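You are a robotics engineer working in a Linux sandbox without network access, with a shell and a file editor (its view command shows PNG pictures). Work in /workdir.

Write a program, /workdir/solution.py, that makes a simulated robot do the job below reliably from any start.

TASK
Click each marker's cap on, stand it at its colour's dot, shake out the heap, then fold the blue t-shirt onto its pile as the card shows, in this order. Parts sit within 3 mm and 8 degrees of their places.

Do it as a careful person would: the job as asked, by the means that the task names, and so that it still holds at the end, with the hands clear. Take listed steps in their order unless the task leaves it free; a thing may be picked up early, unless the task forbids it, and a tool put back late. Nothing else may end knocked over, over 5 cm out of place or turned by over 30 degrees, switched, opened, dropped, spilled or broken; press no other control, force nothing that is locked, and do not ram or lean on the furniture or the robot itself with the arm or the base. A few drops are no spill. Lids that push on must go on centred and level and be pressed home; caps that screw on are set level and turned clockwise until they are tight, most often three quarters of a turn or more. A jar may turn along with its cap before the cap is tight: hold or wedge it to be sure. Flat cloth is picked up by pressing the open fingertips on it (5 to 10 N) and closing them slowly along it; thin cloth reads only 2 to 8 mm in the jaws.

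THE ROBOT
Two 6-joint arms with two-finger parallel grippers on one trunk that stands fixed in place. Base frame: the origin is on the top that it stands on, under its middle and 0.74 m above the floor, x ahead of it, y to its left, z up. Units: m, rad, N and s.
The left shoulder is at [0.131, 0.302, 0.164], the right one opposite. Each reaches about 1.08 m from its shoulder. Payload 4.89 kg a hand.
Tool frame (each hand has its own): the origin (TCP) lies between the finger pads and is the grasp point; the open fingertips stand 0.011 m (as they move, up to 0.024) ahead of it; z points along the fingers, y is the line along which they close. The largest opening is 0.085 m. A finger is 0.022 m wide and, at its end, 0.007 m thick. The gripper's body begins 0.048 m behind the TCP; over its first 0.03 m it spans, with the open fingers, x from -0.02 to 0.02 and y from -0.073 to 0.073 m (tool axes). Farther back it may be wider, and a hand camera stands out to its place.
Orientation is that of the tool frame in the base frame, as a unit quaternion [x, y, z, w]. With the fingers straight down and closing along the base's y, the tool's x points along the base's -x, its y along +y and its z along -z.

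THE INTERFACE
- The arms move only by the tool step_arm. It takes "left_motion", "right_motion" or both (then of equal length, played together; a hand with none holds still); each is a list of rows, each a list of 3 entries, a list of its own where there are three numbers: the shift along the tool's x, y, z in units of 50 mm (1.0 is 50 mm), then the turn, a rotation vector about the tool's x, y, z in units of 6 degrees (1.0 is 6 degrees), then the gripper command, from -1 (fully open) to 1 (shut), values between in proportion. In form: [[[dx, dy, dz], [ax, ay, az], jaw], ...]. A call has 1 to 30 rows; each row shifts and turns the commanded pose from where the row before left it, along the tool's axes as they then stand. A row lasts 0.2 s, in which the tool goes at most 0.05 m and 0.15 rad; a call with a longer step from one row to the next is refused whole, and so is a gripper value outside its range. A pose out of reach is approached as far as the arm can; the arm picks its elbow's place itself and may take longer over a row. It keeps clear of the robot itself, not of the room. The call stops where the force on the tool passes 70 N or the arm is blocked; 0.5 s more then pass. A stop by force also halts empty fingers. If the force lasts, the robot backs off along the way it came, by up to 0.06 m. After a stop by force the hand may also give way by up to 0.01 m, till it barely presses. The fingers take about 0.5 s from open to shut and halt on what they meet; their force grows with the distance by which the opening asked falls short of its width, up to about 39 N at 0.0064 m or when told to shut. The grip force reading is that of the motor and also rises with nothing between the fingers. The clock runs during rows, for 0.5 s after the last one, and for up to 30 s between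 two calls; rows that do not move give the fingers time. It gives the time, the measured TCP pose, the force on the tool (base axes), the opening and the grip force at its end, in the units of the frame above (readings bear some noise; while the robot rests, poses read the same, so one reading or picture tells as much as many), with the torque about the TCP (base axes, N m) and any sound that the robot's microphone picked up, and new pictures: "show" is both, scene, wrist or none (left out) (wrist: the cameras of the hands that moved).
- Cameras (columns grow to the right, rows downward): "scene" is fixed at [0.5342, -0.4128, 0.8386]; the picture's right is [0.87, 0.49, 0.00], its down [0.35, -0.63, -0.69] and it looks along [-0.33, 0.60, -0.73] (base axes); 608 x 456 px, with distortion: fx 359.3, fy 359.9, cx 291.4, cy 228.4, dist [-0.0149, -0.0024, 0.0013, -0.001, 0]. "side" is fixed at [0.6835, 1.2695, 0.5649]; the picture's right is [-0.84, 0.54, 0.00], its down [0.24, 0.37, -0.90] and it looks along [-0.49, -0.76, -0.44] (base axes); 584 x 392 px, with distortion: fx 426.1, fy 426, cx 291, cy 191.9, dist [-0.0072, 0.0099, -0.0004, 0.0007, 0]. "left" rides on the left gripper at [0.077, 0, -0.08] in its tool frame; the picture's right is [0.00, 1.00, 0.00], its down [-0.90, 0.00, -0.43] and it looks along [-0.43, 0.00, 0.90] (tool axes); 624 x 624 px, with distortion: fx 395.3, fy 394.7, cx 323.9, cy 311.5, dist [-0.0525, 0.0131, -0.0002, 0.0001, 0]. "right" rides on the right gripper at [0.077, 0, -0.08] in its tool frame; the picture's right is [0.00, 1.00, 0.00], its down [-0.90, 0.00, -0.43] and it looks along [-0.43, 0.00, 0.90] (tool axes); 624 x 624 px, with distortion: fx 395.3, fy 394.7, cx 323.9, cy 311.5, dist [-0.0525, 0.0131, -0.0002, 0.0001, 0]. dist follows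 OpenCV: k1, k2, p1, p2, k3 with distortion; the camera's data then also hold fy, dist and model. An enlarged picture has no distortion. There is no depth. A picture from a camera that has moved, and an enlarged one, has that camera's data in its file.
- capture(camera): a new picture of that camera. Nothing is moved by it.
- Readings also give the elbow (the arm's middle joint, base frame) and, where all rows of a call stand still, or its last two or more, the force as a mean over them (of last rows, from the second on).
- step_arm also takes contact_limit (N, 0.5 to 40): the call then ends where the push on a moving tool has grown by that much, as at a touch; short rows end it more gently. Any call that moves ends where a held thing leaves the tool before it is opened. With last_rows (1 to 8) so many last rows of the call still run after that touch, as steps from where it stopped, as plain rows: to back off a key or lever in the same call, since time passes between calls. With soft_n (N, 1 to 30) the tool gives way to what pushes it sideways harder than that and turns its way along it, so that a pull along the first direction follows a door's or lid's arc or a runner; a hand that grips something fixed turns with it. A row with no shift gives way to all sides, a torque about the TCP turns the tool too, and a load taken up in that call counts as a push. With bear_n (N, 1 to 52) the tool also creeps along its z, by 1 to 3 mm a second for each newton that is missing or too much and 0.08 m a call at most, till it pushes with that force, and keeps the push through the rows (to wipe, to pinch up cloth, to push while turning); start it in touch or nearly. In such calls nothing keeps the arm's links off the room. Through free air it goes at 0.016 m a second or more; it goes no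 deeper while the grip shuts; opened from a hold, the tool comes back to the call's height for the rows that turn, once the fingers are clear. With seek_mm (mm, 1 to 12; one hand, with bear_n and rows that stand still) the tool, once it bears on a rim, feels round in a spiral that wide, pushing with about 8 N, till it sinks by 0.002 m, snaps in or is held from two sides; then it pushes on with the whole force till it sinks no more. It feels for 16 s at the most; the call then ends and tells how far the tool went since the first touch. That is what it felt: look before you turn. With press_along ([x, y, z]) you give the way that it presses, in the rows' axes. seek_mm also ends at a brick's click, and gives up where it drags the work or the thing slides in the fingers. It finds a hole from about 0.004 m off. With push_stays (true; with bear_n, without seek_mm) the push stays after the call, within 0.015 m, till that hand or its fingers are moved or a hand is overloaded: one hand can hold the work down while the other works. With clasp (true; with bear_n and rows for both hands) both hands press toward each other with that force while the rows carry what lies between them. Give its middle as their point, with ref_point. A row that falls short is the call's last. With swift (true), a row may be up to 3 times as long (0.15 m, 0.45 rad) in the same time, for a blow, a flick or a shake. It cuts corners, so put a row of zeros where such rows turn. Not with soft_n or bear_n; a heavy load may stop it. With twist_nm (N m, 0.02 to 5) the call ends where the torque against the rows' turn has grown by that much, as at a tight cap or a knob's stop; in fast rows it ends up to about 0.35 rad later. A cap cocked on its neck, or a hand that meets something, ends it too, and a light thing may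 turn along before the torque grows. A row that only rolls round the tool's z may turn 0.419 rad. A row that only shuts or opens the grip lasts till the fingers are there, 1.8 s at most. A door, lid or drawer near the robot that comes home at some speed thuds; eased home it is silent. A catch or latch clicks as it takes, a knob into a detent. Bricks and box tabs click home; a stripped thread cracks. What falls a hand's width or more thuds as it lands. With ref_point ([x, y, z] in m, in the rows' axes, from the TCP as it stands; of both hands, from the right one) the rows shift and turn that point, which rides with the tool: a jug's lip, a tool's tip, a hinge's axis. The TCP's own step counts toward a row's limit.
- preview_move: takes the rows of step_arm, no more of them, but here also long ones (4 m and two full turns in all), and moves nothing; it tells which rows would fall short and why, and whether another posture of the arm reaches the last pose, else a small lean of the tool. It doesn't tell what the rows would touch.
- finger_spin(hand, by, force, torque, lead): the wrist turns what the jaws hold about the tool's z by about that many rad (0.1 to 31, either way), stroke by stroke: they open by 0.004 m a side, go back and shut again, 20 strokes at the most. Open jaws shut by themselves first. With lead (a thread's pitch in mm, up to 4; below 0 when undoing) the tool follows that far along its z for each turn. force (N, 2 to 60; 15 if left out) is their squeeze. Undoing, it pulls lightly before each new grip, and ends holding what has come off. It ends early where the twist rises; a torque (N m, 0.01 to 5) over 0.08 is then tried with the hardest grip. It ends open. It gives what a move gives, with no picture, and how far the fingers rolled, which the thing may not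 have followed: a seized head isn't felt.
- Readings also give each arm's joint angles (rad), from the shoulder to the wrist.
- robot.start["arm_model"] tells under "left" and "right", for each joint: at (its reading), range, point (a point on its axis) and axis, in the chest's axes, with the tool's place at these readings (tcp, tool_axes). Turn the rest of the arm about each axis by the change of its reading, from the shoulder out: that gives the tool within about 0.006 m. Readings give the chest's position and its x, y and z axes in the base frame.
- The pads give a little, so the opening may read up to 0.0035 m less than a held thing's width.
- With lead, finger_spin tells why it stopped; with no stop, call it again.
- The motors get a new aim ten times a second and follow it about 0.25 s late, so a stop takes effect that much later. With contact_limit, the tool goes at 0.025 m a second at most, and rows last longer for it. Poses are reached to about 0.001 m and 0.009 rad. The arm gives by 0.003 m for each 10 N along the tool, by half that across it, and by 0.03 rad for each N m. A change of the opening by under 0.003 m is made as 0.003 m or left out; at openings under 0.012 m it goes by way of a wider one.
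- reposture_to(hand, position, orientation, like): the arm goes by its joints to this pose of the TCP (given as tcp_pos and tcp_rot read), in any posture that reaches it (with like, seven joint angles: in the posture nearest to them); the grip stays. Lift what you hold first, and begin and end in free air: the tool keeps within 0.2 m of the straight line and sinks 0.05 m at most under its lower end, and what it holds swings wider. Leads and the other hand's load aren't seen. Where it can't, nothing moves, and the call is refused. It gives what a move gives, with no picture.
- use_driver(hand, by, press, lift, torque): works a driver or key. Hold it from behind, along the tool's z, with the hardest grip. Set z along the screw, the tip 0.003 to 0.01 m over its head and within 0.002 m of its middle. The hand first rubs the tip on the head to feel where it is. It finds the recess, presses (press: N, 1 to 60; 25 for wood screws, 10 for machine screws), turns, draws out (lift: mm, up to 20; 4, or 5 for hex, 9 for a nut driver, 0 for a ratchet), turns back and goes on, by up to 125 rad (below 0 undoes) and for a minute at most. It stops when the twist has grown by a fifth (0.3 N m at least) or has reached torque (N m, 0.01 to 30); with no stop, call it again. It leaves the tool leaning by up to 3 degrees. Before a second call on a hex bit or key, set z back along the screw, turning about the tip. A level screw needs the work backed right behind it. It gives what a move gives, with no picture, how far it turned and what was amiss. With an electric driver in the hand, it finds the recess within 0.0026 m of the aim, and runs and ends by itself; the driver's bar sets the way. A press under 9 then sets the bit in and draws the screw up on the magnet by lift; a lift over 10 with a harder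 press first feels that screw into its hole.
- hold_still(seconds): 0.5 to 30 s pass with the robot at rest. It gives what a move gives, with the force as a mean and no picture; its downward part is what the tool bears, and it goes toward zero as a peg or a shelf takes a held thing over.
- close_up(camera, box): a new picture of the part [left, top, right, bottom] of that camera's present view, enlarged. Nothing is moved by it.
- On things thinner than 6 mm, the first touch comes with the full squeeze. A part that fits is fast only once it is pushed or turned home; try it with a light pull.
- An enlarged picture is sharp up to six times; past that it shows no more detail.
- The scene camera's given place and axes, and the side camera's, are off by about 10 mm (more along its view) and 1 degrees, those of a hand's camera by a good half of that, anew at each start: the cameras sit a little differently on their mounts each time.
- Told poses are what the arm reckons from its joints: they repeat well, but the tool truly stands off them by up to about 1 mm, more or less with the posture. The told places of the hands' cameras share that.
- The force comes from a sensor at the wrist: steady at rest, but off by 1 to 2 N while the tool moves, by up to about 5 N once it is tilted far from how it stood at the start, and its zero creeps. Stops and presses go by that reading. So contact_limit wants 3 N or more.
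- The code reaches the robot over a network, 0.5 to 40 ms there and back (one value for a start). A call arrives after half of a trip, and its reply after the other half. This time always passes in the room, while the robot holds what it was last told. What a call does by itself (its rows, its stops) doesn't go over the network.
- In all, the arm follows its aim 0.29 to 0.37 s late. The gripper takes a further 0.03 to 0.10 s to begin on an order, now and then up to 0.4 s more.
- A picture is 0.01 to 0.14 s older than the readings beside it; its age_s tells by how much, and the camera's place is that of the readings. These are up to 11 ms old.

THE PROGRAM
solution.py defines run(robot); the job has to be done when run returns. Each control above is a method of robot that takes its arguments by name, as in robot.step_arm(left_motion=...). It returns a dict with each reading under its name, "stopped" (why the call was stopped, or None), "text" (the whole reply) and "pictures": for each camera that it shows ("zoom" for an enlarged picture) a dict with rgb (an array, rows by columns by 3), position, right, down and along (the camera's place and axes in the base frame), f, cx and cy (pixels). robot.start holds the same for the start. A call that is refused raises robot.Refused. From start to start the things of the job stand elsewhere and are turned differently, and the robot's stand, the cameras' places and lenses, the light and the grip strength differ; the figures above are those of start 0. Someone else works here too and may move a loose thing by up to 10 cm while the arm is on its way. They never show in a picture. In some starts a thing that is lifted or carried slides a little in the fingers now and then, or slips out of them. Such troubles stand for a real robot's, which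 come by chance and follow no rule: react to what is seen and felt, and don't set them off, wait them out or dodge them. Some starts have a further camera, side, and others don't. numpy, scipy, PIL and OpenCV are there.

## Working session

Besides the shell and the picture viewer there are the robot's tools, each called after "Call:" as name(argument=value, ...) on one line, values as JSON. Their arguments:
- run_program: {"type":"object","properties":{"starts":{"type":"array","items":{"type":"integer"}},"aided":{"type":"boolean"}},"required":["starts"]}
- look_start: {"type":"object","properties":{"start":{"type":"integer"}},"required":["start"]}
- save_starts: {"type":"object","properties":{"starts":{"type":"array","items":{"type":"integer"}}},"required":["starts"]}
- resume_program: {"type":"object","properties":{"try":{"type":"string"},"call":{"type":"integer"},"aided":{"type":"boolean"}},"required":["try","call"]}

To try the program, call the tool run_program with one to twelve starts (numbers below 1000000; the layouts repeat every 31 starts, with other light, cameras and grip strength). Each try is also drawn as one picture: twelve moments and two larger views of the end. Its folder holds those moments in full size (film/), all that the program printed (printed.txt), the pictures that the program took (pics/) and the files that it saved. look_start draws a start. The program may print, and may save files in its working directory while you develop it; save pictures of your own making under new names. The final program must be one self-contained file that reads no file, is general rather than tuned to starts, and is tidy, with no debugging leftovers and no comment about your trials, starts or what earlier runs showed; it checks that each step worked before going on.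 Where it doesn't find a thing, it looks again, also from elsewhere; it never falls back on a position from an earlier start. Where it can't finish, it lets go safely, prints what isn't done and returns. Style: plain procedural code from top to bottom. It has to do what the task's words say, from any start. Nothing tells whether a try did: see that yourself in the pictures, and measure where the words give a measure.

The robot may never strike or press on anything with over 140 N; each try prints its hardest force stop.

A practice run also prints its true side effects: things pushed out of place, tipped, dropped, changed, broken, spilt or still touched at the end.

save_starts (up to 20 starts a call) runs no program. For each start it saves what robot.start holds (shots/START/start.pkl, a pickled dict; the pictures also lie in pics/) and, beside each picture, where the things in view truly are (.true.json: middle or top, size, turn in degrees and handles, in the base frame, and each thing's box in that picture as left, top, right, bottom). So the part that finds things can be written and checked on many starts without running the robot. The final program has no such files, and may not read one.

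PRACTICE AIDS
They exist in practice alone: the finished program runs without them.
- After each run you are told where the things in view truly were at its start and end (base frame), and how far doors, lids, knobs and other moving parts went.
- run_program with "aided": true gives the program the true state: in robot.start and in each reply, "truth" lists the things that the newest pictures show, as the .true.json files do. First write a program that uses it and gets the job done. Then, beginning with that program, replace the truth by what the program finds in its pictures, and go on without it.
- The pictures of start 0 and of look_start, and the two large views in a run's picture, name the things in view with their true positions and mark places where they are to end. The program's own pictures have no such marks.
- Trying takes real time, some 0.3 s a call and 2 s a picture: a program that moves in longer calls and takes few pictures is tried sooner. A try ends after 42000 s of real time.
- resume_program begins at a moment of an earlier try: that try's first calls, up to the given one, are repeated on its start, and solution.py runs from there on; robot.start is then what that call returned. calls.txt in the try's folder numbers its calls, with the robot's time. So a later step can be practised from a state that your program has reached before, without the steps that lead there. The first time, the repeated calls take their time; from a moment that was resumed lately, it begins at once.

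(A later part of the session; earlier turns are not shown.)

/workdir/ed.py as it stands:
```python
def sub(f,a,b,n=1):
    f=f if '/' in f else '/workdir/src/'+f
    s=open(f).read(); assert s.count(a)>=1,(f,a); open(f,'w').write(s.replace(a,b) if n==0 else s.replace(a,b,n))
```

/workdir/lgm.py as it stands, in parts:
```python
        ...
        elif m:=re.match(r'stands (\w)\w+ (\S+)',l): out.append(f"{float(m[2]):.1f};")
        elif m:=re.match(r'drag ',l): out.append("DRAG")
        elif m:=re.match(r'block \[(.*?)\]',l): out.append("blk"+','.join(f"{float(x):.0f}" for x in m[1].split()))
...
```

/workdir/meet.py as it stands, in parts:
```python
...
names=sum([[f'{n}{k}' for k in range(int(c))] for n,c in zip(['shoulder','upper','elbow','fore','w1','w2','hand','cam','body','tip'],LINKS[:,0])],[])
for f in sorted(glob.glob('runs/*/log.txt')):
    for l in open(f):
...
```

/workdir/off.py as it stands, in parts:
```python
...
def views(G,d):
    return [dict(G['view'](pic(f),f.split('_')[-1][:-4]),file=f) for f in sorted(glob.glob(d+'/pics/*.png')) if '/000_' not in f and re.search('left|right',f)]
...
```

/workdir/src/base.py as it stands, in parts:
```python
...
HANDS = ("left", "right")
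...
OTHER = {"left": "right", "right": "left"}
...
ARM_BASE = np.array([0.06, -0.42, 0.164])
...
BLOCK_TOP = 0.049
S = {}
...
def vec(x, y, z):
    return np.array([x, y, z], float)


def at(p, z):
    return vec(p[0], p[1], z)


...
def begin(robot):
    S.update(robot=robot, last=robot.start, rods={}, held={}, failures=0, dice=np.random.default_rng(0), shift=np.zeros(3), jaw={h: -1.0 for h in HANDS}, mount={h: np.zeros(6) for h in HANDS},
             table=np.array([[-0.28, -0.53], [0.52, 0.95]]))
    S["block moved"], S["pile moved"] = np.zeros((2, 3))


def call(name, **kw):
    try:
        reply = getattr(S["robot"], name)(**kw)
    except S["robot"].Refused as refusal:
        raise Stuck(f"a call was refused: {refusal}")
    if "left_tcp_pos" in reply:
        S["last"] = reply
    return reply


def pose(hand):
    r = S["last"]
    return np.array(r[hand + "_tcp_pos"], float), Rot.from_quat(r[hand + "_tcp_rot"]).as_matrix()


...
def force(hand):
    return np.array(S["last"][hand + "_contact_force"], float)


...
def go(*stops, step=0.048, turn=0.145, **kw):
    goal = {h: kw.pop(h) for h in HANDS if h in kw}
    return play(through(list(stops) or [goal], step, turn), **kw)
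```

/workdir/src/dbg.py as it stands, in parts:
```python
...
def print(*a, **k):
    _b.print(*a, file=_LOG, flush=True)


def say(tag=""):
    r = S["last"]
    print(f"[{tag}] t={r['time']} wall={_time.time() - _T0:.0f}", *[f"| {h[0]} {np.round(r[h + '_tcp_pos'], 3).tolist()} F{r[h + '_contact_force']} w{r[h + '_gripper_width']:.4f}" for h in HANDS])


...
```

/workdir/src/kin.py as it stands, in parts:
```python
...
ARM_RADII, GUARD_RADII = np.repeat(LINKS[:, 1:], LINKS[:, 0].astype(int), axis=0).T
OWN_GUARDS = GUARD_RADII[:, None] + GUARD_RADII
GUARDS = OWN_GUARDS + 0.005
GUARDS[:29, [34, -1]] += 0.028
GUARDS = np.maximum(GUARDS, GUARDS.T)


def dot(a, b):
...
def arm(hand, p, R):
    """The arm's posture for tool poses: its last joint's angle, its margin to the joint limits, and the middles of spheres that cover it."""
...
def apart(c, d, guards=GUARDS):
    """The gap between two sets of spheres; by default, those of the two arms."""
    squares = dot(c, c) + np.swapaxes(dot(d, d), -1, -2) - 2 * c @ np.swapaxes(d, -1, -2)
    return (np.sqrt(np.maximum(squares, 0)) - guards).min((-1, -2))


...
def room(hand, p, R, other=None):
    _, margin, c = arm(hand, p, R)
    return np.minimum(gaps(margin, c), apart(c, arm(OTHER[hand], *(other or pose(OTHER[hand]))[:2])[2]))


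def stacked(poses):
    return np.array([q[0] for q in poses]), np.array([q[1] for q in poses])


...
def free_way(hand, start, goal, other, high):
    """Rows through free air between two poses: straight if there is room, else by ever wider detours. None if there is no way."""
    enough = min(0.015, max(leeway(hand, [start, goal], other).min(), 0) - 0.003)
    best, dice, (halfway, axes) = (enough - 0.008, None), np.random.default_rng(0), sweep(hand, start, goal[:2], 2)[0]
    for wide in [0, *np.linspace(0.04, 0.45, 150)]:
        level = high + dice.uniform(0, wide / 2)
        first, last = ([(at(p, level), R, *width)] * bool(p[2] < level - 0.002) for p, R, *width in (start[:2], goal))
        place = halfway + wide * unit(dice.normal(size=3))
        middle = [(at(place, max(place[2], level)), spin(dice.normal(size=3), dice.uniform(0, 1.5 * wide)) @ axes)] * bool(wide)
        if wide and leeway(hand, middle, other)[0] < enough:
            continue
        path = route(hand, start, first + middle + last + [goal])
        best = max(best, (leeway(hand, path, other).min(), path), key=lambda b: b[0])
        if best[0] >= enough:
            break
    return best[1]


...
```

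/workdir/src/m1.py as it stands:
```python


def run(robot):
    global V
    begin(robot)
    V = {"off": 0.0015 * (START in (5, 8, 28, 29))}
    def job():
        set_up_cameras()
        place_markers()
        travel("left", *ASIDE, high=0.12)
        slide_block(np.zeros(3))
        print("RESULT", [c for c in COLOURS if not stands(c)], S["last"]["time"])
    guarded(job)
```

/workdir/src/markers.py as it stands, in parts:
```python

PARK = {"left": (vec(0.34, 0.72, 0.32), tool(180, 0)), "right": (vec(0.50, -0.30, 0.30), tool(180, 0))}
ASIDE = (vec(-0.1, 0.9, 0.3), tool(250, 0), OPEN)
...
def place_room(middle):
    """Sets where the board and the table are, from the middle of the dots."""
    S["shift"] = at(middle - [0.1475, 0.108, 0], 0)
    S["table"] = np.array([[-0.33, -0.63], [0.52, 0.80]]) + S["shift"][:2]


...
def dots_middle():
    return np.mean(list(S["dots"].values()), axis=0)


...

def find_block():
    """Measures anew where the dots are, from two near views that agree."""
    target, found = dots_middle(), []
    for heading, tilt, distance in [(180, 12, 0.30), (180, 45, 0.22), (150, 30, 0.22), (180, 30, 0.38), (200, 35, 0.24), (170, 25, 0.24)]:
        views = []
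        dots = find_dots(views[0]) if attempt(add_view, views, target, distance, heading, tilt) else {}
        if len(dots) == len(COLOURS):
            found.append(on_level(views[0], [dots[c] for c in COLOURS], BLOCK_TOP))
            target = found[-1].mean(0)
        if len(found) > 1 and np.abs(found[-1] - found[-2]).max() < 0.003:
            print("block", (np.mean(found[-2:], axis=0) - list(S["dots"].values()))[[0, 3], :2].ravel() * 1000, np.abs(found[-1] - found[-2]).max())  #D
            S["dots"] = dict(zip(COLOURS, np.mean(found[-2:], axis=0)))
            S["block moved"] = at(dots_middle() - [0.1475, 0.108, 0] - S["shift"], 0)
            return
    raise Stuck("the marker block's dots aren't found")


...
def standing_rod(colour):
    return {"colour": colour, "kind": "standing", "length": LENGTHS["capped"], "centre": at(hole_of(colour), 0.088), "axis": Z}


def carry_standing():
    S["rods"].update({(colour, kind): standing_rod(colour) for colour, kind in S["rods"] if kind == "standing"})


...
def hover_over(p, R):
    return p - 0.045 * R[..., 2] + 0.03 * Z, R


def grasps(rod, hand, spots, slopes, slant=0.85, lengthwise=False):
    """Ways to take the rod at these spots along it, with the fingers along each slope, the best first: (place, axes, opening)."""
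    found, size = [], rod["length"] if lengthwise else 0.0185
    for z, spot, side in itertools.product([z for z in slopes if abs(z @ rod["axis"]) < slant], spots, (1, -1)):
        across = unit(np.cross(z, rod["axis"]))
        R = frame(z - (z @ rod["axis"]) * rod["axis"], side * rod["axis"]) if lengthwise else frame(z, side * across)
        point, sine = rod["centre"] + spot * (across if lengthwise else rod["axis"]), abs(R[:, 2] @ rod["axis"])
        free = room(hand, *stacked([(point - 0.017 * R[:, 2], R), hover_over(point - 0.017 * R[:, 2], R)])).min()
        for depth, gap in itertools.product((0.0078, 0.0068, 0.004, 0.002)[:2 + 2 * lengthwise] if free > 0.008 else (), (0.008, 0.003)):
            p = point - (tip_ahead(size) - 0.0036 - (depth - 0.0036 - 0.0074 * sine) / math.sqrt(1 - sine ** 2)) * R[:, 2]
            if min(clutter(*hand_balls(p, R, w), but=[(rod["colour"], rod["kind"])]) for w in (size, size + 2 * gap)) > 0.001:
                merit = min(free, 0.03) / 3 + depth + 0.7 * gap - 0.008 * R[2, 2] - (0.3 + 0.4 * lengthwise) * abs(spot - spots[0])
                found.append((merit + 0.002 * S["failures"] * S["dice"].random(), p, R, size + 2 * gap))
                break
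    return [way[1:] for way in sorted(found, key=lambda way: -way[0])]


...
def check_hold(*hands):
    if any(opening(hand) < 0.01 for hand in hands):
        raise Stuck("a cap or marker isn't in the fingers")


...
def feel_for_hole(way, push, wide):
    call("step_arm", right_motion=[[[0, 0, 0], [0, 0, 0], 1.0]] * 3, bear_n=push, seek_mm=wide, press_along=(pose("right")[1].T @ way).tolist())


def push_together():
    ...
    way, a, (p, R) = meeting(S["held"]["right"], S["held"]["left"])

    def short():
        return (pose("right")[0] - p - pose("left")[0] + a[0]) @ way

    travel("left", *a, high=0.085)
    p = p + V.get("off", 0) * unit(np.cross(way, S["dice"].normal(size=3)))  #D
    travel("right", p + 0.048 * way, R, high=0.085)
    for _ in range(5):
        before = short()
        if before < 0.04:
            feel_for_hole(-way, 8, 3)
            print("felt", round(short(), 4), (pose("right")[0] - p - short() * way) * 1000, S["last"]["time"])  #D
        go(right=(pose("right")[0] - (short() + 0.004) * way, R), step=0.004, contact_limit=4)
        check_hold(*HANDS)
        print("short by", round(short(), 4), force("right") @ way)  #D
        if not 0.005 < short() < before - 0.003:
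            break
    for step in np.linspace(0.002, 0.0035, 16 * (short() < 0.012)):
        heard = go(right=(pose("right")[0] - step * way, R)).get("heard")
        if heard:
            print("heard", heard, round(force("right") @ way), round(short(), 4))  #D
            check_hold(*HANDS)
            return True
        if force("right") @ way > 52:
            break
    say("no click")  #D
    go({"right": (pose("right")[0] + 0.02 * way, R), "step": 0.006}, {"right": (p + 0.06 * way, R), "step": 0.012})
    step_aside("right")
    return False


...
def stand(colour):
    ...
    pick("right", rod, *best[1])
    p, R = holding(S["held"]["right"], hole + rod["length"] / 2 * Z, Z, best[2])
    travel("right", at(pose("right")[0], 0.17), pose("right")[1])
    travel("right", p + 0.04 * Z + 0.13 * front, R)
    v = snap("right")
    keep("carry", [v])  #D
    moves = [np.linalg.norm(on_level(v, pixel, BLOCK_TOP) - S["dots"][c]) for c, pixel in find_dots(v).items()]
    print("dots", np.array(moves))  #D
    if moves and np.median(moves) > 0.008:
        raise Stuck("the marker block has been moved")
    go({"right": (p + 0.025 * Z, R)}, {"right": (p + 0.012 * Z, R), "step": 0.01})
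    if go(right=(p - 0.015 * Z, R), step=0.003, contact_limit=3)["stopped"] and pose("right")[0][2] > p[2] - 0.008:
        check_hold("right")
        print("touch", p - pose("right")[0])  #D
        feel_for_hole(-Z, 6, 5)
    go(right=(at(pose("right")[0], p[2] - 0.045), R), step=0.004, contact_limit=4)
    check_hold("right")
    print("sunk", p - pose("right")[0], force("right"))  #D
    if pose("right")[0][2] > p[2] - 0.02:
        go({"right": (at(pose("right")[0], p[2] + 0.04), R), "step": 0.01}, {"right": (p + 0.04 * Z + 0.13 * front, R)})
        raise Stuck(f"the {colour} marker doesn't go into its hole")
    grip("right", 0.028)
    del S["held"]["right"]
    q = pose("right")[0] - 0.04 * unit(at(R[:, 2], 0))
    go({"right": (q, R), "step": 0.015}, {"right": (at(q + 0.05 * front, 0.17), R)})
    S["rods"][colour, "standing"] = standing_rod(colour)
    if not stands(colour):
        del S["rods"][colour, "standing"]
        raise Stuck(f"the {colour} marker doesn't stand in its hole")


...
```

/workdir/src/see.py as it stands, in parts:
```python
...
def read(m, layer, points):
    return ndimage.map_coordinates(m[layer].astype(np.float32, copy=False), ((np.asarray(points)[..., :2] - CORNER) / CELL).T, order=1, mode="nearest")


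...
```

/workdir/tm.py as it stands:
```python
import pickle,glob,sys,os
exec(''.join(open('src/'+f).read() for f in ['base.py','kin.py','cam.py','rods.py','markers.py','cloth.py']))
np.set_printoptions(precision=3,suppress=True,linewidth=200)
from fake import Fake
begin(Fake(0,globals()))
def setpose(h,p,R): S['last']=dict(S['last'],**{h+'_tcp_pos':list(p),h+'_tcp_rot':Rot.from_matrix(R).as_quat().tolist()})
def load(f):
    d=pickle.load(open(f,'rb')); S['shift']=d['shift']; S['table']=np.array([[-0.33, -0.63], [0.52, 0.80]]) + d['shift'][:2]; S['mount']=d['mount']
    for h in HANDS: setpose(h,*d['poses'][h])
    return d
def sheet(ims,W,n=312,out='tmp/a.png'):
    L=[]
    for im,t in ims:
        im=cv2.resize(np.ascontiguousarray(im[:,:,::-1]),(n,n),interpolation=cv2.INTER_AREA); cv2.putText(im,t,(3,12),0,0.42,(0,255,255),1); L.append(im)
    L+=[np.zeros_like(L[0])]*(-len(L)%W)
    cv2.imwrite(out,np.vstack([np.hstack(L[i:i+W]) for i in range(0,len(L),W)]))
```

```bash
cd /workdir && sed -i "s/        elif m:=re.match(r'drag ',l)/        elif m:=re.match(r'felt (\\\\S+)',l): out.append(f\"f{float(m[1])*1e3:.0f}\")\n        elif m:=re.match(r'drag ',l)/" lgm.py && python lgm.py 072 | cut -c1-700; grep -v "truth\|^   (" runs/072_start25/log.txt | tail -32 | cut -c1-250 | head -24
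```

```text
== 072_start15 
  SV4 R:r-cap=18.3 ma L:r-marker=18.9 s1 snap26N/-1 laid-0; R:y-cap=18.9 ma L:y-marker=18.9 s0 snap24N/-1 laid-1; R:g-cap(len)=42.3 laid-1; R:g-cap=18.3 mn L:g-marker=18.9 s2 snap17N/0 laid-1; R:p-cap(len)=42.0 laid-1; R:p-cap=18.3 mn L:p-marker=18.9 s1 snap21N/-0 laid-1; R:p-capped~4=18.9 touch5 sunk3,5,35 1.0; R:g-capped~4=18.9 touch3 sunk3,35 1.0; R:y-capped=18.9 touch sunk2,33 1.0; R:r-capped=18.3 touch3 sunk3,35 1.0; 1.0; 1.0; 1.0; 1.0; !RESULT [] 510.6!
== 072_start21 
  SV4 R:g-cap=18.8 mn L:g-marker=18.8 s1 snap18N/-1 laid-1; R:r-cap=18.8 mn L:r-marker=18.8 s1 snap24N/-0 laid-1; R:y-cap=18.4 mn L:y-marker=18.8 s1 snap27N/-1 laid-1; R:p-cap=18.8 laid4; R:p-cap~9=18.8 mn L:p-marker=18.8 s1 snap23N/-1 laid-1; R:p-capped~4=18.8 sunk35 1.0; R:g-capped~3=18.8 sunk35 1.0; R:y-capped=18.8 touch sunk33 1.0; R:r-capped~3=18.8 sunk35 1.0; 1.0; 1.0; 1.0; 1.0; !RESULT [] 445.6!
== 072_start23 
  SV4 R:r-cap=18.8 mn L:r-marker=18.8 s1 snap21N/-0 laid-1; R:g-cap(len)=41.6 laid-2; R:g-cap=18.4 mn !stopped in row 22 (right hand): the held thing left the tool [click_cap, step_aside, travel, play] 145.9! 
  SV4 blk-0,-0,-0,-0 R:g-cap=18.8 ma L:g-marker=18.8 s1 snap17N/-0 laid-1; R:y-cap(len) !stopped in row 4 (right hand): the held thing left the tool [click_cap, move_into_the_open, pick, go, play] 253.5! !there is no room to look [add_view, lookout] 287.4! 
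  SV9 blk0,-0,0,-0 R:y-cap=18.4 mn L:y-marker=18.8 s2 snap24N/-1 laid-1; R:p-cap(len)=41.6 laid-2; R:p-cap~7=18.8 mn L:p-marker=18.8 s0 snap21N/-1 laid-1; blk0,2,-0,2 R:p-capped~4=18.8 sunk35 1.0; R:g-capped=18.8 sunk32 1.0; R:y-capped~4=18.8 sunk33 1.0; R:r-capped=18.8 sunk32 1.0; blk-0,-1,-0,-1 1.0; 1.0; 1.0; 1.0; !RESULT [] 642.9!
== 072_start25 
  SV4 R:g-cap=0.0 !a cap or marker isnt in the fingers [click_cap, pick, check_hold] 60.3! 
  SV4 blk0,0,0,0 R:r-cap=18.4 ma L:r-marker=18.7 s0 snap18N/-1 laid-2; R:y-cap=18.4 ma L:y-marker=18.7 s20 f1 s1 snap27N/-1 laid-2; R:p-cap(len) !an arm fell short of its goal [click_cap, move_into_the_open, pick, go, play] 255.5! !the right arm finds no free way [step_aside, travel] 255.5! !the right arm finds no free way [lay_down, travel] 260.3! !the right arm finds no free way [lay_down, travel] 260.3! !the right arm finds no free way [lay_down, travel] 260.3! !a cap or marker cant be put down [put_rods_down] 260.3! !the right arm finds no free way [add_view, travel] 269.7! !the right arm finds no free way [add_view, travel] 269.7! !the right arm finds no free way [add_view, travel] 269.
== 072_start28 
  SV4 R:r-cap=18.8 mn L:r-marker=18.8 s0 snap18N/-2 laid-1; R:g-cap(len)=42.0 laid-2; R:g-cap=18.4 mn L:g-marker=18.8 s32 f32 s32 s16 f1 s-0 !the green cap doesnt click on [click_cap] 245.0! laid-1; laid12; 
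  SV4 blk0,-0,0,0 R:g-cap=18.8 ma L:g-marker=18.8 s4 s40 s40 !the green cap doesnt click on [click_cap] 364.7! laid-1; laid-1; 
  SV4 blk-0,0,-0,0 R:y-cap(len)=42.0 laid-2; R:y-cap=18.4 ma L:y-marker=18.8 s14 f2 s2 snap18N/0 laid-2; R:p-cap=18.8 laid3; R:p-cap=18.4 mn L:p-marker=19.2 s14 f1 s1 snap19N/-0 laid0; R:g-cap=18.8 ma L:g-marker=18.8 s1 snap16N/-0 laid-1; R:p-capped~4=18.8 sunk34 1.0; R:g-capped=18.8 sunk34 1.0; R:y-capped=18.8 sunk32 1.0; R:r-capped=18.8 sunk30 1.0; 1.0; 1.0; 1.0; 1.0; !RESULT [] 832.5!
== 072_start29 
  SV4 R:g-cap=18.8 mn L:g-marker=18.8 s-4 snap25N/-7 laid-2; R:y-cap=18.0 mn L:y-marker=18.8 s-0 snap28N/-3 laid1; R:r-cap=18.3 laid-0; R:r-cap=18.3 mn L:r-marker=18.8 s1 snap23N/-1 laid-1; R:p-cap(len)=42.0 laid-1; R:p-cap=18.8 mn L:p-marker=18.8 s0 snap13N/-1 laid-1; R:p-capped~5=18.8 touch4 sunk2,5,35 1.0; R:g-capped~5=18.8 touch3 sunk3,35 1.0; R:y-capped~3=18.8 touch sunk3,33 1.0; R:r-capped~4=18.8 touch2 sunk4,34 1.0; 1.0; 1.0; 1.0; 1.0; !RESULT [] 494.4!
== 072_start5 
  SV4 R:g-cap=18.9 ma L:g-marker=18.9 s13 f1 s0 s25 f-29 s-5 !the green cap doesnt click on [click_cap] 175.3! laid0; laid9; 
  SV4 blk0,0,-0,0 R:r-cap=18.3 mn L:r-marker=18.9 s12 f1 s1 snap22N/-1 laid-2; R:g-cap=18.0 mn L:g-marker=18.9 s2 snap13N/0 laid-2; R:y-cap=18.3 ma L:y-marker=18.9 s1 snap25N/-1 laid-1; R:p-cap(len)=41.8 laid-1; R:p-cap=18.0 ma L:p-marker=18.9 s1 snap17N/-0 laid-2; R:p-capped=18.9 sunk34 1.0; R:g-capped~5=18.9 sunk36 1.0; R:y-capped~4=18.9 touch4 sunk3,4,34 1.0; R:r-capped=18.9 touch sunk33 1.0; 1.0; 1.0; 1.0; 1.0; !RESULT [] 666.5!
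== 072_start8 
  SV4 R:g-cap=18.9 ma L:g-marker=19.1 s14 f1 s1 snap17N/-1 laid-1; R:r-cap=18.4 ma L:r-marker=18.9 s14 f1 s1 snap24N/-0 laid-1; R:y-cap=18.9 mn L:y-marker=18.9 s13 f0 s0 snap18N/-1 laid-2; R:p-cap(len)=42.1 laid-0; R:p-cap=17.9 ma L:p-marker=19.1 s-0 snap26N/-1 laid-2; blk1,2,1,2 R:p-capped~4=18.9 sunk35 1.0; R:g-capped~5=18.9 sunk36 1.0; R:y-capped=18.9 sunk34 1.0; R:r-capped=18.9 sunk34 1.0; blk1,1,0,1 1.0; 1.0; 1.0; 1.0; !RESULT [] 547.0!
STUCK the right arm finds no free way ['add_view', 'travel'] 269.7
STUCK the right arm finds no free way ['add_view', 'travel'] 269.7
STUCK the right arm finds no free way ['add_view', 'travel'] 269.7
STUCK the right arm finds no free way ['add_view', 'travel'] 269.7
STUCK there is no room to look ['add_view', 'lookout'] 269.7
STUCK the right arm finds no free way ['add_view', 'travel'] 269.7
STUCK the right arm finds no free way ['add_view', 'travel'] 269.7
STUCK the right arm finds no free way ['add_view', 'travel'] 269.7
STUCK the right arm finds no free way ['add_view', 'travel'] 269.7
STUCK the right arm finds no free way ['add_view', 'travel'] 269.7
STUCK the right arm finds no free way ['add_view', 'travel'] 269.7
STUCK the right arm finds no free way ['add_view', 'travel'] 269.7
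STUCK there is no room to look ['add_view', 'lookout'] 269.7
[survey] t=269.7 wall=380 | l [0.34, 0.72, 0.32] F[-0.6, -0.3, -0.3] w0.0360 | r [0.154, -0.343, 0.032] F[-0.8, -0.9, 0.1] w0.0419
CRASH Traceback (most recent call last):
  File "solution.py", line 586, in guarded
    f()
    ~^^
  File "solution.py", line 1376, in job
    place_markers()
    ~~~~~~~~~~~~~^^
  File "solution.py", line 1189, in place_markers
    survey()
    ~~~~~~^^
```

```bash
cd /workdir && grep -A3 "pick right purple cap" runs/072_start25/log.txt | cut -c1-400; tail -8 runs/072_start25/log.txt; for s in 5 28; do echo == $s; grep -v "truth\|^   (" runs/072_start$s/log.txt | grep -B16 "doesn't click" | cut -c1-220; done; grep -h "^block\|^dots" runs/072_start{15,29}/log.txt; grep "^stands" runs/072_start{15,29}/log.txt | cut -c1-200 | sed -n '1,4p;9,12p'
```

```text
pick right purple cap moved [0. 0. 0.] z [-0.262 -0.426 -0.866] x [ 0.453  0.738 -0.5  ] 0.048 249.1
   ## step_arm right hand out of reach, approached as far as the arm can: row 1 (row 1: the arm would meet the robot's body; short by 0.004 m and 0.0 rad) [[0.357, 0.58, 0.09, 0.258, 0.966, 0.001, -0.003], [0.154, -0.343, 0.032, 0.843, 0.472, -0.226, 0.124]]
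STUCK an arm fell short of its goal ['click_cap', 'move_into_the_open', 'pick', 'go', 'play'] 255.5
STUCK the right arm finds no free way ['step_aside', 'travel'] 255.5
    keep("survey", views)  #D
    ~~~~^^^^^^^^^^^^^^^^^
  File "solution.py", line 533, in keep
    _pickle.dump(dict(views=views, v=views[0], truth=t, shift=S["shift"], mount=S["mount"], poses={h: pose(h) for h in HANDS}), open(f"v{_count[0]:02d}_{tag}.pkl", "wb"))
                                     ~~~~~^^^
IndexError: list index out of range

[end] t=269.7 wall=380 | l [0.34, 0.72, 0.32] F[-0.6, -0.3, -0.3] w0.0360 | r [0.154, -0.343, 0.032] F[-0.8, -0.9, 0.1] w0.0419
== 5
pick left green marker moved [0. 0. 0.] z [ 0.  0. -1.] x [0.002 1.    0.   ] 0.0345 67.3
[lifted] t=74.2 wall=89 | l [0.285, -0.155, 0.109] F[0.1, -0.1, -0.3] w0.0189 | r [0.4, -0.3, 0.09] F[-0.7, -0.7, 1.6] w0.0189
meeting 0.017665057873507216 [-0.5   -0.866  0.   ] [-0.612  0.355 -0.707] [ 0.613 -0.352 -0.707]
short by 0.0129 -1.0267949192431134
   ## step_arm the right tool went since the first touch: [0.0001, 0.002, 0.0] 
felt 0.001 [ 1.289  3.198 -0.142] 105.5
   ## step_arm heard: snap 
short by 0.0002 -0.9937822173508946
[no click] t=120.5 wall=152 | l [0.392, -0.045, 0.097] F[13.9, 24.5, 1.6] w0.0189 | r [0.337, -0.087, 0.096] F[-12.3, -28.4, -1.1] w0.0189
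   ## step_arm heard: pop 
meeting 0.017997011876614656 [0.866 0.5   0.   ] [ 0.352 -0.613 -0.707] [-0.352  0.613 -0.707]
short by 0.0248 -0.95
   ## step_arm the right tool went since the first touch: [-0.0421, -0.0314, -0.0062] 
felt -0.0287 [ 2.316 -5.998 -5.543] 154.2
short by -0.0053 -2.399038105676658
[no click] t=170.2 wall=224 | l [0.266, -0.136, 0.099] F[-25.3, -6.7, 3.9] w0.0167 | r [0.332, -0.139, 0.092] F[23.5, 6.3, -5.0] w0.0189
STUCK the green cap doesn't click on ['click_cap'] 175.3
== 28
pick left green marker moved [0. 0. 0.] z [ 0.  0. -1.] x [-0.005  1.     0.   ] 0.0345 151.3
[lifted] t=157.6 wall=190 | l [0.286, -0.154, 0.11] F[-0.1, -0.8, -1.0] w0.0188 | r [0.399, -0.3, 0.089] F[-2.1, -0.9, -0.1] w0.0184
meeting 0.0225454015111134 [0.866 0.5   0.   ] [ 0.356 -0.611 -0.707] [-0.566  0.461 -0.683]
short by 0.0323 -1.818653347947321
   ## step_arm the right tool went since the first touch: [-0.0006, -0.0019, 0.0004] 
felt 0.0322 [-2.127 -3.859  1.107] 182.3
short by 0.0324 -1.9954482671904334
[no click] t=183.3 wall=231 | l [0.27, -0.135, 0.098] F[-0.3, -0.6, -1.6] w0.0188 | r [0.393, -0.097, 0.097] F[-1.9, -0.7, 0.8] w0.0184
meeting 0.014238013202248843 [-0.5   -0.866  0.   ] [-0.614  0.351 -0.707] [ 0.461 -0.566 -0.683]
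short by 0.0156 -1.0473720558371196
   ## step_arm the right tool went since the first touch: [0.0008, 0.0012, 0.0007] 
felt 0.0008 [ 2.141  3.938 -0.143] 223.5
   ## step_arm heard: snap 
short by -0.0004 -2.6464101615137774
[no click] t=238.8 wall=322 | l [0.395, -0.041, 0.096] F[19.4, 38.1, -4.1] w0.0188 | r [0.34, -0.086, 0.094] F[-17.9, -39.1, 4.6] w0.0188
   ## step_arm heard: pop 
STUCK the green cap doesn't click on ['click_cap'] 245.0
--
[survey] t=283.5 wall=382 | l [0.342, 0.72, 0.321] F[-0.5, -1.2, -0.2] w0.0332 | r [0.251, -0.231, 0.185] F[-1.5, -0.7, 0.5] w0.0852
survey 4 
block [ 0.046 -0.119  0.03   0.151] 0.0005411155636222131
pick right green cap moved [0. 0. 0.] z [ 0.  0. -1.] x [-0.697 -0.717  0.   ] 0.0345 299.8
[lifted] t=306.0 wall=405 | l [0.342, 0.72, 0.321] F[-0.4, -1.6, -0.3] w0.0332 | r [0.149, -0.098, 0.109] F[0.2, -0.3, -0.9] w0.0188
[mouth] t=306.0 wall=405 | l [0.342, 0.72, 0.321] F[-0.4, -1.6, -0.3] w0.0332 | r [0.149, -0.098, 0.109] F[0.2, -0.3, -0.9] w0.0188
mouth away
pick left green marker moved [0. 0. 0.] z [ 0.  0. -1.] x [-0.032  0.999  0.   ] 0.0345 315.4
[lifted] t=322.3 wall=426 | l [0.288, -0.174, 0.109] F[-0.4, -0.8, -1.2] w0.0188 | r [0.4, -0.299, 0.089] F[-2.2, -1.0, 0.0] w0.0188
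meeting 0.017982011223307316 [0.866 0.5   0.   ] [ 0.349 -0.615 -0.707] [-0.352  0.614 -0.707]
short by 0.0042 -1.962435565298214
[no click] t=347.3 wall=461 | l [0.262, -0.14, 0.098] F[-35.7, -21.6, 0.1] w0.0188 | r [0.34, -0.125, 0.098] F[33.8, 22.1, -1.6] w0.0188
meeting 0.018980808131911685 [0.866 0.5   0.   ] [ 0.349 -0.615 -0.707] [-0.356  0.611 -0.707]
short by 0.0405 -1.5588457268119895
short by 0.0405 -1.27583302491977
[no click] t=360.7 wall=479 | l [0.273, -0.134, 0.098] F[-0.3, -1.1, -2.0] w0.0188 | r [0.398, -0.09, 0.094] F[-1.3, -0.3, 0.7] w0.0188
STUCK the green cap doesn't click on ['click_cap'] 364.7
dots [0.001 0.001 0.001]
dots [0.006 0.005 0.005]
dots [0.006 0.005]
dots [0.005 0.005]
dots [0.002 0.002 0.002]
dots [0.005 0.005 0.005]
dots [0.005]
dots [0.005]
runs/072_start15/log.txt:stands purple 1.0 ([0.116, 0.164, 0.083], 0) ([0.125, 0.104, 0.029], 0) [0.119 0.168 0.049]
runs/072_start15/log.txt:stands green 1.0 ([0.118, 0.125, 0.083], 0) ([0.125, 0.104, 0.029], 0) [0.119 0.128 0.049]
runs/072_start15/log.txt:stands yellow 1.0 ([0.118, 0.085, 0.083], 0) ([0.126, 0.104, 0.029], 0) [0.119 0.088 0.049]
runs/072_start15/log.txt:stands red 1.0 ([0.117, 0.044, 0.083], 0) ([0.127, 0.104, 0.029], 0) [0.119 0.048 0.049]
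runs/072_start29/log.txt:stands purple 1.0 ([0.117, 0.114, 0.083], 0) ([0.126, 0.055, 0.029], 0) [0.119 0.119 0.049]
runs/072_start29/log.txt:stands green 1.0 ([0.119, 0.075, 0.083], 0) ([0.126, 0.055, 0.029], 0) [0.119 0.079 0.049]
runs/072_start29/log.txt:stands yellow 1.0 ([0.118, 0.035, 0.083], 0) ([0.127, 0.055, 0.029], 0) [0.119 0.038 0.049]
runs/072_start29/log.txt:stands red 1.0 ([0.12, -0.007, 0.083], 0) ([0.128, 0.055, 0.029], 0) [ 0.119 -0.002  0.049]
```

```bash
cd /workdir && cat t32.py | head -20; for r in 071 072; do for s in 15 29; do echo == $r $s; grep -A7 "^stand purple" runs/${r}_start$s/log.txt | grep -v "truth\|carry\|lifted" | cut -c1-250 | tail -5; done; done
```

```text
exec(open('t31.py').read().split('for n,(sh')[0])
def terms(hand,p,R):
    _, margin, c = arm(hand, p, R)
    (x, y, z), r, (low, high) = np.moveaxis(c[..., :-1, :], -1, 0), ARM_RADII[:-1], S["table"]
    bases = np.hypot(np.hypot(x - ARM_BASE[0], np.abs(y) + ARM_BASE[1]), np.maximum(z - 0.18, 0)) - r - 0.072 - 0.034 * (np.arange(len(r)) == 34)
    return dict(margin=margin/2,wall=(np.min([x-low[0],y-low[1]],axis=0)-r).min(-1),floor=(z-r).min(-1),mast=(np.hypot(x, y) - np.where(z - r / 2 < 0.12, 0.055, 0.028)-r).min(-1),bases=bases[...,20:].min(-1),
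      tall=clutter(c[..., :-1, :], r, tall=True),itself=apart(c[..., 26:, :], c[..., :11, :], OWN_GUARDS[26:, :11]),other=apart(c, arm(OTHER[hand], *pose(OTHER[hand]))[2]))
rng=np.random.default_rng(0)
for n in (8,25,5,21):
    sh,c,a=cases[n]; S['shift']=at(sh,0); S['table']=np.array([[-0.33, -0.63], [0.52, 0.80]]) + sh; a=unit(a); c=np.array(c); S['rods']={}
    for hand in HANDS:
      for h in HANDS: setpose(h,*PARK[h])
      if hand=='left': setpose('right',vec(0.45,-0.55,0.3)+S['shift'],tool(180,0))
      for lw in (0,1):
        P=[];Rs=[]
        for k in range(3000):
            z=lean(rng.uniform(0,360),rng.uniform(0,72)); y=(a if lw else unit(np.cross(z,a)))*rng.choice([1,-1])
            if lw: z=unit(z-(z@a)*a)
            R=frame(z,y); spot=rng.uniform(-1,1)*(0.006 if lw else 0.014)
            slant=abs(R[:,2]@a); size=0.042 if lw else 0.0185
== 071 15
stand purple 0.028199964159969733 180
pick right purple capped moved [ 0.001 -0.003  0.   ] z [ 0.001 -0.342 -0.94 ] x [-0.002  0.94  -0.342] 0.0345 762.6
dots [0. 0. 0.]
sunk [0.001 0.001 0.035] [0.8 0.  2.9]
stands purple 1.0 ([0.118, 0.168, 0.083], 0) ([0.127, 0.108, 0.029], 0) [0.119 0.168 0.049]
== 071 29
stand purple 0.02655707695710973 210
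pick right purple capped moved [ 0.001 -0.003  0.   ] z [ 0.001 -0.174 -0.985] x [-0.005  0.985 -0.174] 0.0345 562.2
dots [0.001]
sunk [ 0.    -0.     0.034] [ 2.8 -0.5  1.5]
stands purple 1.0 ([0.118, 0.119, 0.083], 0) ([0.126, 0.059, 0.029], 0) [0.119 0.119 0.049]
== 072 15
stand purple 0.02819996724820962 180
pick right purple capped moved [ 0.001 -0.004  0.   ] z [ 0.001 -0.342 -0.94 ] x [-0.004  0.94  -0.342] 0.0345 355.9
dots [0.001 0.001 0.001]
touch [ 0.    -0.     0.005]
   ## step_arm the right tool went since the first touch: [-0.0021, -0.0049, -0.0001] 
== 072 29
stand purple 0.02819999999646997 180
pick right purple capped moved [ 0.    -0.005  0.   ] z [ 0.    -0.342 -0.94 ] x [-0.     0.94  -0.342] 0.0345 342.7
dots [0.002 0.002 0.002]
touch [ 0.001 -0.     0.004]
   ## step_arm the right tool went since the first touch: [-0.0017, -0.0052, 0.0] 
```

```bash
cd /workdir && cat >> tm.py <<'EOF'
def terms(hand,p,R):
    _, margin, c = arm(hand, p, R)
    (x, y, z), r, (low, high) = np.moveaxis(c[..., :-1, :], -1, 0), ARM_RADII[:-1], S["table"]
    bases = np.hypot(np.hypot(x - ARM_BASE[0], np.abs(y) + ARM_BASE[1]), np.maximum(z - 0.18, 0)) - r - 0.072 - 0.034 * (np.arange(len(r)) == 34)
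    mast=(np.hypot(x, y) - np.where(z - r / 2 < 0.12, 0.055, 0.028)-r)
    D=np.linalg.norm(c[:,None]-c,axis=-1)-OWN_GUARDS
    def am(M,i0=0,j0=0): i,j=np.unravel_index(M.argmin(),M.shape); return (round(float(M.min()),3),int(i+i0),int(j+j0))
    return dict(margin=round(margin/2,3),wall=(np.min([x-low[0],y-low[1]],axis=0)-r).min().round(3),mast=(mast.min().round(3),mast.argmin()),bases=(bases[20:].min().round(3),20+bases[20:].argmin()),
      itself=am(D[26:,:11],26),fore=am(D[19:26,:6],19),handfore=am(D[31:,13:23],31,13),other=apart(c, arm(OTHER[hand], *pose(OTHER[hand]))[2]).round(3))
np.set_printoptions(legacy='1.25')
EOF
python - <<'EOF'
import os; os.chdir('/workdir')
import sys; sys.path.insert(0,'.')
from tm import *
import re
for f in sorted(glob.glob('runs/*/log.txt')):
    for l in open(f):
        if "robot's body" in l and '[[' in l:
            P=eval(l[l.rindex('[['):]); h='right' if re.search(r"right hand out of reach[^|]*robot's body",l) else 'left'
            q=P[h=='right']; o=P[h!='right']; setpose(OTHER[h],o[:3],Rot.from_quat(o[3:]).as_matrix())
            print(f[5:18],h,q[:3],terms(h,np.array(q[:3]),Rot.from_quat(q[3:]).as_matrix()))
EOF
```

```text
014_start32/l right [0.127, -0.014, 0.031] {'margin': 0.013, 'wall': 0.081, 'mast': (0.012, 38), 'bases': (0.032, 22), 'itself': (0.008, 26, 2), 'fore': (0.008, 25, 0), 'handfore': (0.092, 31, 22), 'other': 0.329}
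014_start32/l right [0.127, -0.014, 0.031] {'margin': 0.013, 'wall': 0.081, 'mast': (0.012, 38), 'bases': (0.032, 22), 'itself': (0.008, 26, 2), 'fore': (0.008, 25, 0), 'handfore': (0.092, 31, 22), 'other': 0.329}
014_start49/l right [0.127, -0.015, 0.031] {'margin': 0.01, 'wall': 0.081, 'mast': (0.012, 38), 'bases': (0.03, 22), 'itself': (0.006, 26, 2), 'fore': (0.006, 25, 0), 'handfore': (0.092, 31, 22), 'other': 0.33}
014_start49/l right [0.127, -0.015, 0.031] {'margin': 0.012, 'wall': 0.08, 'mast': (0.012, 38), 'bases': (0.031, 22), 'itself': (0.007, 26, 2), 'fore': (0.007, 25, 0), 'handfore': (0.092, 31, 22), 'other': 0.33}
014_start56/l right [0.27, -0.265, 0.1] {'margin': 0.036, 'wall': 0.019, 'mast': (0.141, 12), 'bases': (0.057, 22), 'itself': (-0.009, 36, 2), 'fore': (0.046, 25, 0), 'handfore': (0.09, 31, 22), 'other': 0.428}
014_start56/l right [0.27, -0.265, 0.1] {'margin': 0.036, 'wall': 0.02, 'mast': (0.14, 12), 'bases': (0.057, 22), 'itself': (-0.008, 36, 2), 'fore': (0.046, 25, 0), 'handfore': (0.09, 31, 22), 'other': 0.428}
014_start56/l right [0.27, -0.265, 0.1] {'margin': 0.036, 'wall': 0.02, 'mast': (0.14, 12), 'bases': (0.057, 22), 'itself': (-0.008, 36, 2), 'fore': (0.046, 25, 0), 'handfore': (0.09, 31, 22), 'other': 0.428}
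014_start56/l right [0.269, -0.261, 0.099] {'margin': 0.036, 'wall': 0.017, 'mast': (0.146, 12), 'bases': (0.055, 22), 'itself': (-0.008, 36, 2), 'fore': (0.044, 25, 0), 'handfore': (0.09, 31, 22), 'other': 0.433}
014_start56/l right [0.269, -0.276, 0.119] {'margin': 0.027, 'wall': 0.01, 'mast': (0.086, 12), 'bases': (0.062, 36), 'itself': (-0.013, 38, 2), 'fore': (0.055, 25, 0), 'handfore': (0.092, 31, 22), 'other': 0.382}
015_start31/l left [0.104, 0.617, 0.051] {'margin': 0.038, 'wall': 0.23, 'mast': (0.262, 13), 'bases': (0.039, 22), 'itself': (0.003, 34, 3), 'fore': (0.027, 25, 0), 'handfore': (0.083, 31, 22), 'other': 0.039}
015_start31/l left [0.104, 0.616, 0.052] {'margin': 0.038, 'wall': 0.231, 'mast': (0.262, 13), 'bases': (0.039, 22), 'itself': (0.002, 34, 3), 'fore': (0.027, 25, 0), 'handfore': (0.083, 31, 22), 'other': 0.021}
015_start31/l left [0.104, 0.616, 0.052] {'margin': 0.038, 'wall': 0.231, 'mast': (0.262, 13), 'bases': (0.039, 22), 'itself': (0.002, 34, 3), 'fore': (0.027, 25, 0), 'handfore': (0.083, 31, 22), 'other': 0.229}
015_start31/l left [0.104, 0.616, 0.052] {'margin': 0.038, 'wall': 0.231, 'mast': (0.263, 13), 'bases': (0.039, 22), 'itself': (0.002, 34, 3), 'fore': (0.028, 25, 0), 'handfore': (0.083, 31, 22), 'other': 0.23}
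015_start32/l left [0.032, 0.62, 0.108] {'margin': 0.058, 'wall': 0.138, 'mast': (0.332, 15), 'bases': (0.068, 34), 'itself': (-0.001, 39, 3), 'fore': (0.102, 25, 0), 'handfore': (0.083, 31, 22), 'other': 0.061}
015_start33/l left [0.05, 0.612, 0.106] {'margin': 0.049, 'wall': 0.155, 'mast': (0.332, 16), 'bases': (0.055, 34), 'itself': (-0.02, 39, 3), 'fore': (0.089, 25, 0), 'handfore': (0.083, 31, 22), 'other': 0.266}
015_start34/l left [0.088, 0.614, 0.05] {'margin': 0.036, 'wall': 0.23, 'mast': (0.269, 13), 'bases': (0.037, 22), 'itself': (0.005, 34, 3), 'fore': (0.026, 25, 0), 'handfore': (0.082, 31, 22), 'other': 0.038}
015_start34/l left [0.089, 0.614, 0.052] {'margin': 0.038, 'wall': 0.23, 'mast': (0.268, 13), 'bases': (0.039, 22), 'itself': (0.005, 34, 3), 'fore': (0.027, 25, 0), 'handfore': (0.082, 31, 22), 'other': 0.032}
015_start34/l left [0.089, 0.614, 0.052] {'margin': 0.038, 'wall': 0.23, 'mast': (0.268, 13), 'bases': (0.039, 22), 'itself': (0.005, 34, 3), 'fore': (0.027, 25, 0), 'handfore': (0.082, 31, 22), 'other': 0.205}
015_start34/l left [0.089, 0.614, 0.052] {'margin': 0.038, 'wall': 0.23, 'mast': (0.268, 13), 'bases': (0.039, 22), 'itself': (0.005, 34, 3), 'fore': (0.027, 25, 0), 'handfore': (0.082, 31, 22), 'other': 0.205}
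015_start34/l left [0.089, 0.614, 0.052] {'margin': 0.038, 'wall': 0.23, 'mast': (0.268, 13), 'bases': (0.039, 22), 'itself': (0.005, 34, 3), 'fore': (0.027, 25, 0), 'handfore': (0.082, 31, 22), 'other': 0.072}
015_start34/l left [0.093, 0.613, 0.048] {'margin': 0.021, 'wall': 0.244, 'mast': (0.252, 13), 'bases': (0.025, 22), 'itself': (-0.004, 37, 3), 'fore': (0.014, 25, 0), 'handfore': (0.081, 31, 22), 'other': 0.036}
015_start34/l left [0.094, 0.613, 0.047] {'margin': 0.017, 'wall': 0.247, 'mast': (0.247, 13), 'bases': (0.022, 22), 'itself': (-0.007, 37, 3), 'fore': (0.011, 25, 0), 'handfore': (0.081, 31, 22), 'other': 0.033}
068_start20/l right [0.138, 0.319, 0.071] {'margin': 0.255, 'wall': 0.057, 'mast': (0.059, 12), 'bases': (0.002, 34), 'itself': (0.268, 26, 9), 'fore': (0.304, 19, 5), 'handfore': (0.083, 31, 22), 'other': 0.022}
068_start20/l right [0.139, 0.319, 0.074] {'margin': 0.254, 'wall': 0.058, 'mast': (0.06, 12), 'bases': (0.005, 34), 'itself': (0.268, 26, 9), 'fore': (0.303, 19, 5), 'handfore': (0.084, 31, 22), 'other': 0.024}
070_start19/l left [0.309, 0.672, 0.035] {'margin': 0.013, 'wall': 0.242, 'mast': (0.357, 0), 'bases': (0.028, 22), 'itself': (0.008, 26, 2), 'fore': (0.008, 25, 0), 'handfore': (0.105, 31, 22), 'other': 0.014}
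070_start19/l left [0.311, 0.672, 0.035] {'margin': 0.013, 'wall': 0.243, 'mast': (0.357, 0), 'bases': (0.028, 22), 'itself': (0.008, 26, 2), 'fore': (0.007, 25, 0), 'handfore': (0.105, 31, 22), 'other': 0.015}
072_start25/l right [0.154, -0.343, 0.032] {'margin': 0.018, 'wall': 0.022, 'mast': (0.16, 3), 'bases': (0.011, 34), 'itself': (0.012, 26, 2), 'fore': (0.012, 25, 0), 'handfore': (0.065, 31, 22), 'other': 0.431}
```

```bash
cd /workdir && python - <<'EOF'
from ed import sub
sub('kin.py','''GUARDS = np.maximum(GUARDS, GUARDS.T)
''','''GUARDS = np.maximum(GUARDS, GUARDS.T)
OWN_GUARDS[26] += 0.009
''')
sub('kin.py','''        level = high + dice.uniform(0, wide / 2)
        first, last = ([(at(p, level), R, *width)] * bool(p[2] < level - 0.002) for p, R, *width in (start[:2], goal))''',
'''        level, back = high + dice.uniform(0, wide / 2), dice.choice([0, min(wide, 0.1)])
        first, last = ([(at(p - back * R[:, 2], level), R, *width)] * bool(p[2] < level - 0.002) for p, R, *width in (start[:2], goal))''')
sub('base.py','''    if "left_tcp_pos" in reply:
        S["last"] = reply
''','''    if "left_tcp_pos" in reply:
        S["last"], S["heard"] = reply, reply.get("heard") or S["heard"]
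''')
sub('base.py','''rods={}, held={},''','''heard="", rods={}, held={},''')
m='markers.py'
s=open('src/markers.py').read()
a=s.index('    for _ in range(5):\n        before = short()'); b=s.index('    say("no click")')
s=s[:a]+'''    S["heard"], before = "", 1
    for limit in (30, 40, 50, 50):
        go(right=(pose("right")[0] - (short() + 0.004) * way, R), step=0.004, contact_limit=4)
        print("short by", round(short(), 4), force("right") @ way)  #D
        for step in np.linspace(0.002, 0.004, 10):
            if "snap" not in S["heard"] and abs(short()) < 0.009 and force("right") @ way < limit:
                go(right=(pose("right")[0] - step * way, R))
        check_hold(*HANDS)
        print("heard", S["heard"], round(force("right") @ way), round(short(), 4))  #D
        if "snap" in S["heard"]:
            return True
        if abs(short()) > max(before - 0.003, 0.009):
            break
        before = short()
        feel_for_hole(-way, 8, 3)
        print("felt", round(short(), 4), (pose("right")[0] - p - short() * way) * 1000, S["last"]["time"])  #D
'''+s[b:]
open('src/markers.py','w').write(s)
sub(m,'''    if go(right=(p - 0.015 * Z, R), step=0.003, contact_limit=3)["stopped"] and pose("right")[0][2] > p[2] - 0.008:
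        check_hold("right")
        print("touch", p - pose("right")[0])  #D
        feel_for_hole(-Z, 6, 5)
    go(right=(at(pose("right")[0], p[2] - 0.045), R), step=0.004, contact_limit=4)
    check_hold("right")
    print("sunk", p - pose("right")[0], force("right"))  #D
    if pose("right")[0][2] > p[2] - 0.02:
''','''    for limit, wide in [(4, 0), (7, 0), (5, 3), (5, 6)]:
        if wide:
            feel_for_hole(-Z, 5, wide)
        go(right=(at(pose("right")[0], p[2] - 0.045), R), step=0.004, contact_limit=limit)
        check_hold("right")
        print("sunk", p - pose("right")[0], force("right"))  #D
        if pose("right")[0][2] < p[2] - 0.024:
            break
    else:
''')
sub(m,'''    S["rods"][colour, "standing"] = standing_rod(colour)
    if not stands''','''    S["rods"][colour, "standing"] = standing_rod(colour)
    if wide:
        find_block()
    if not stands''')
sub(m,'''np.median(moves) > 0.008''','''np.median(moves) > 0.0045 + 0.001 * S["failures"]''')
sub(m,'''            S["block moved"] = at(dots_middle() - [0.1475, 0.108, 0] - S["shift"], 0)
            return
''','''            S["block moved"] = at(dots_middle() - DOTS - S["shift"], 0)
            return carry_standing()
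''')
sub(m,'''        find_block()
        carry_standing()
''','''        find_block()
''')
sub(m,'''at(middle - [0.1475, 0.108, 0], 0)''','''at(middle - DOTS, 0)''')
sub(m,'''PARK = {''','''DOTS = vec(0.1475, 0.108, BLOCK_TOP)
PARK = {''')
sub(m,'''        free = room(hand, *stacked([(point - 0.017 * R[:, 2], R), hover_over(point - 0.017 * R[:, 2], R)])).min()''',
'''        p = point - 0.017 * R[:, 2]
        free = room(hand, *stacked([(p, R), (p + 0.015 * Z, R), hover_over(p, R)])).min()''')
sub(m,'''if free > 0.008 else (), (0.008''','''if free > 0.006 else (), (0.008''')
sub('dbg.py','v=views[0], truth=t','v=views and views[0], truth=t')
EOF
grep -rh "heard" runs/072_start5/log.txt | sort | uniq -c | sort -rn | head -5; ./mk.sh base.py kin.py cam.py dbg.py rods.py markers.py cloth.py m1.py; time python drym.py 25 | grep -E "^!!|STUCK|RESULT|CRASH|laid|drag|purple" | cut -c1-200
```

```text
      5    ## step_arm heard: snap 
      1 heard snap 25 -0.0011
      1 heard snap 22 -0.0007
      1 heard snap 17 -0.0003
      1 heard snap 13 0.0003
!! start 25
   ('purple', 'marker') [ 0.395 -0.237  0.017] [0. 1. 0.] 0.0000 True 
   ('purple', 'cap') [ 0.155 -0.34   0.009] [-0.844  0.536  0.   ] 0.0000 True
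laid [ 0.285 -0.219  0.019] [0. 1. 0.] [-0.     0.    -0.002]
laid [ 0.34  -0.219  0.019] [0. 1. 0.] [ 0.     0.    -0.002]
laid [ 0.45  -0.219  0.019] [0. 1. 0.] [ 0.     0.    -0.002]
pick right purple cap moved [0. 0. 0.] z [-0.307 -0.484 -0.819] x [ 0.439  0.691 -0.574] 0.048 169.8
laid [ 0.23  -0.17   0.019] [-1.  0.  0.] [ 0.     0.    -0.002]
pick right purple cap moved [0. 0. 0.] z [-0.243  0.089 -0.966] x [-0.97  -0.022  0.242] 0.0345 186.5
pick left purple marker moved [0. 0. 0.] z [ 0.  0. -1.] x [0. 1. 0.] 0.0345 197.5
laid [ 0.395 -0.219  0.019] [0. 1. 0.] [ 0.     0.    -0.002]
stand purple 0.0282 180
pick right purple capped moved [0. 0. 0.] z [-0.    -0.342 -0.94 ] x [ 0.     0.94  -0.342] 0.0345 232.2
stands purple 1.0 ([0.395, -0.221, 0.017], 90) ([0.127, 0.008, 0.029], 0) [0.119 0.068 0.049]
stands purple 1.0 ([0.395, -0.221, 0.017], 90) ([0.127, 0.008, 0.029], 0) [0.119 0.068 0.049]
RESULT [] 324.1
!! time 324.1 16
real	0m16.629s
user	0m16.702s
sys	0m0.108s
```

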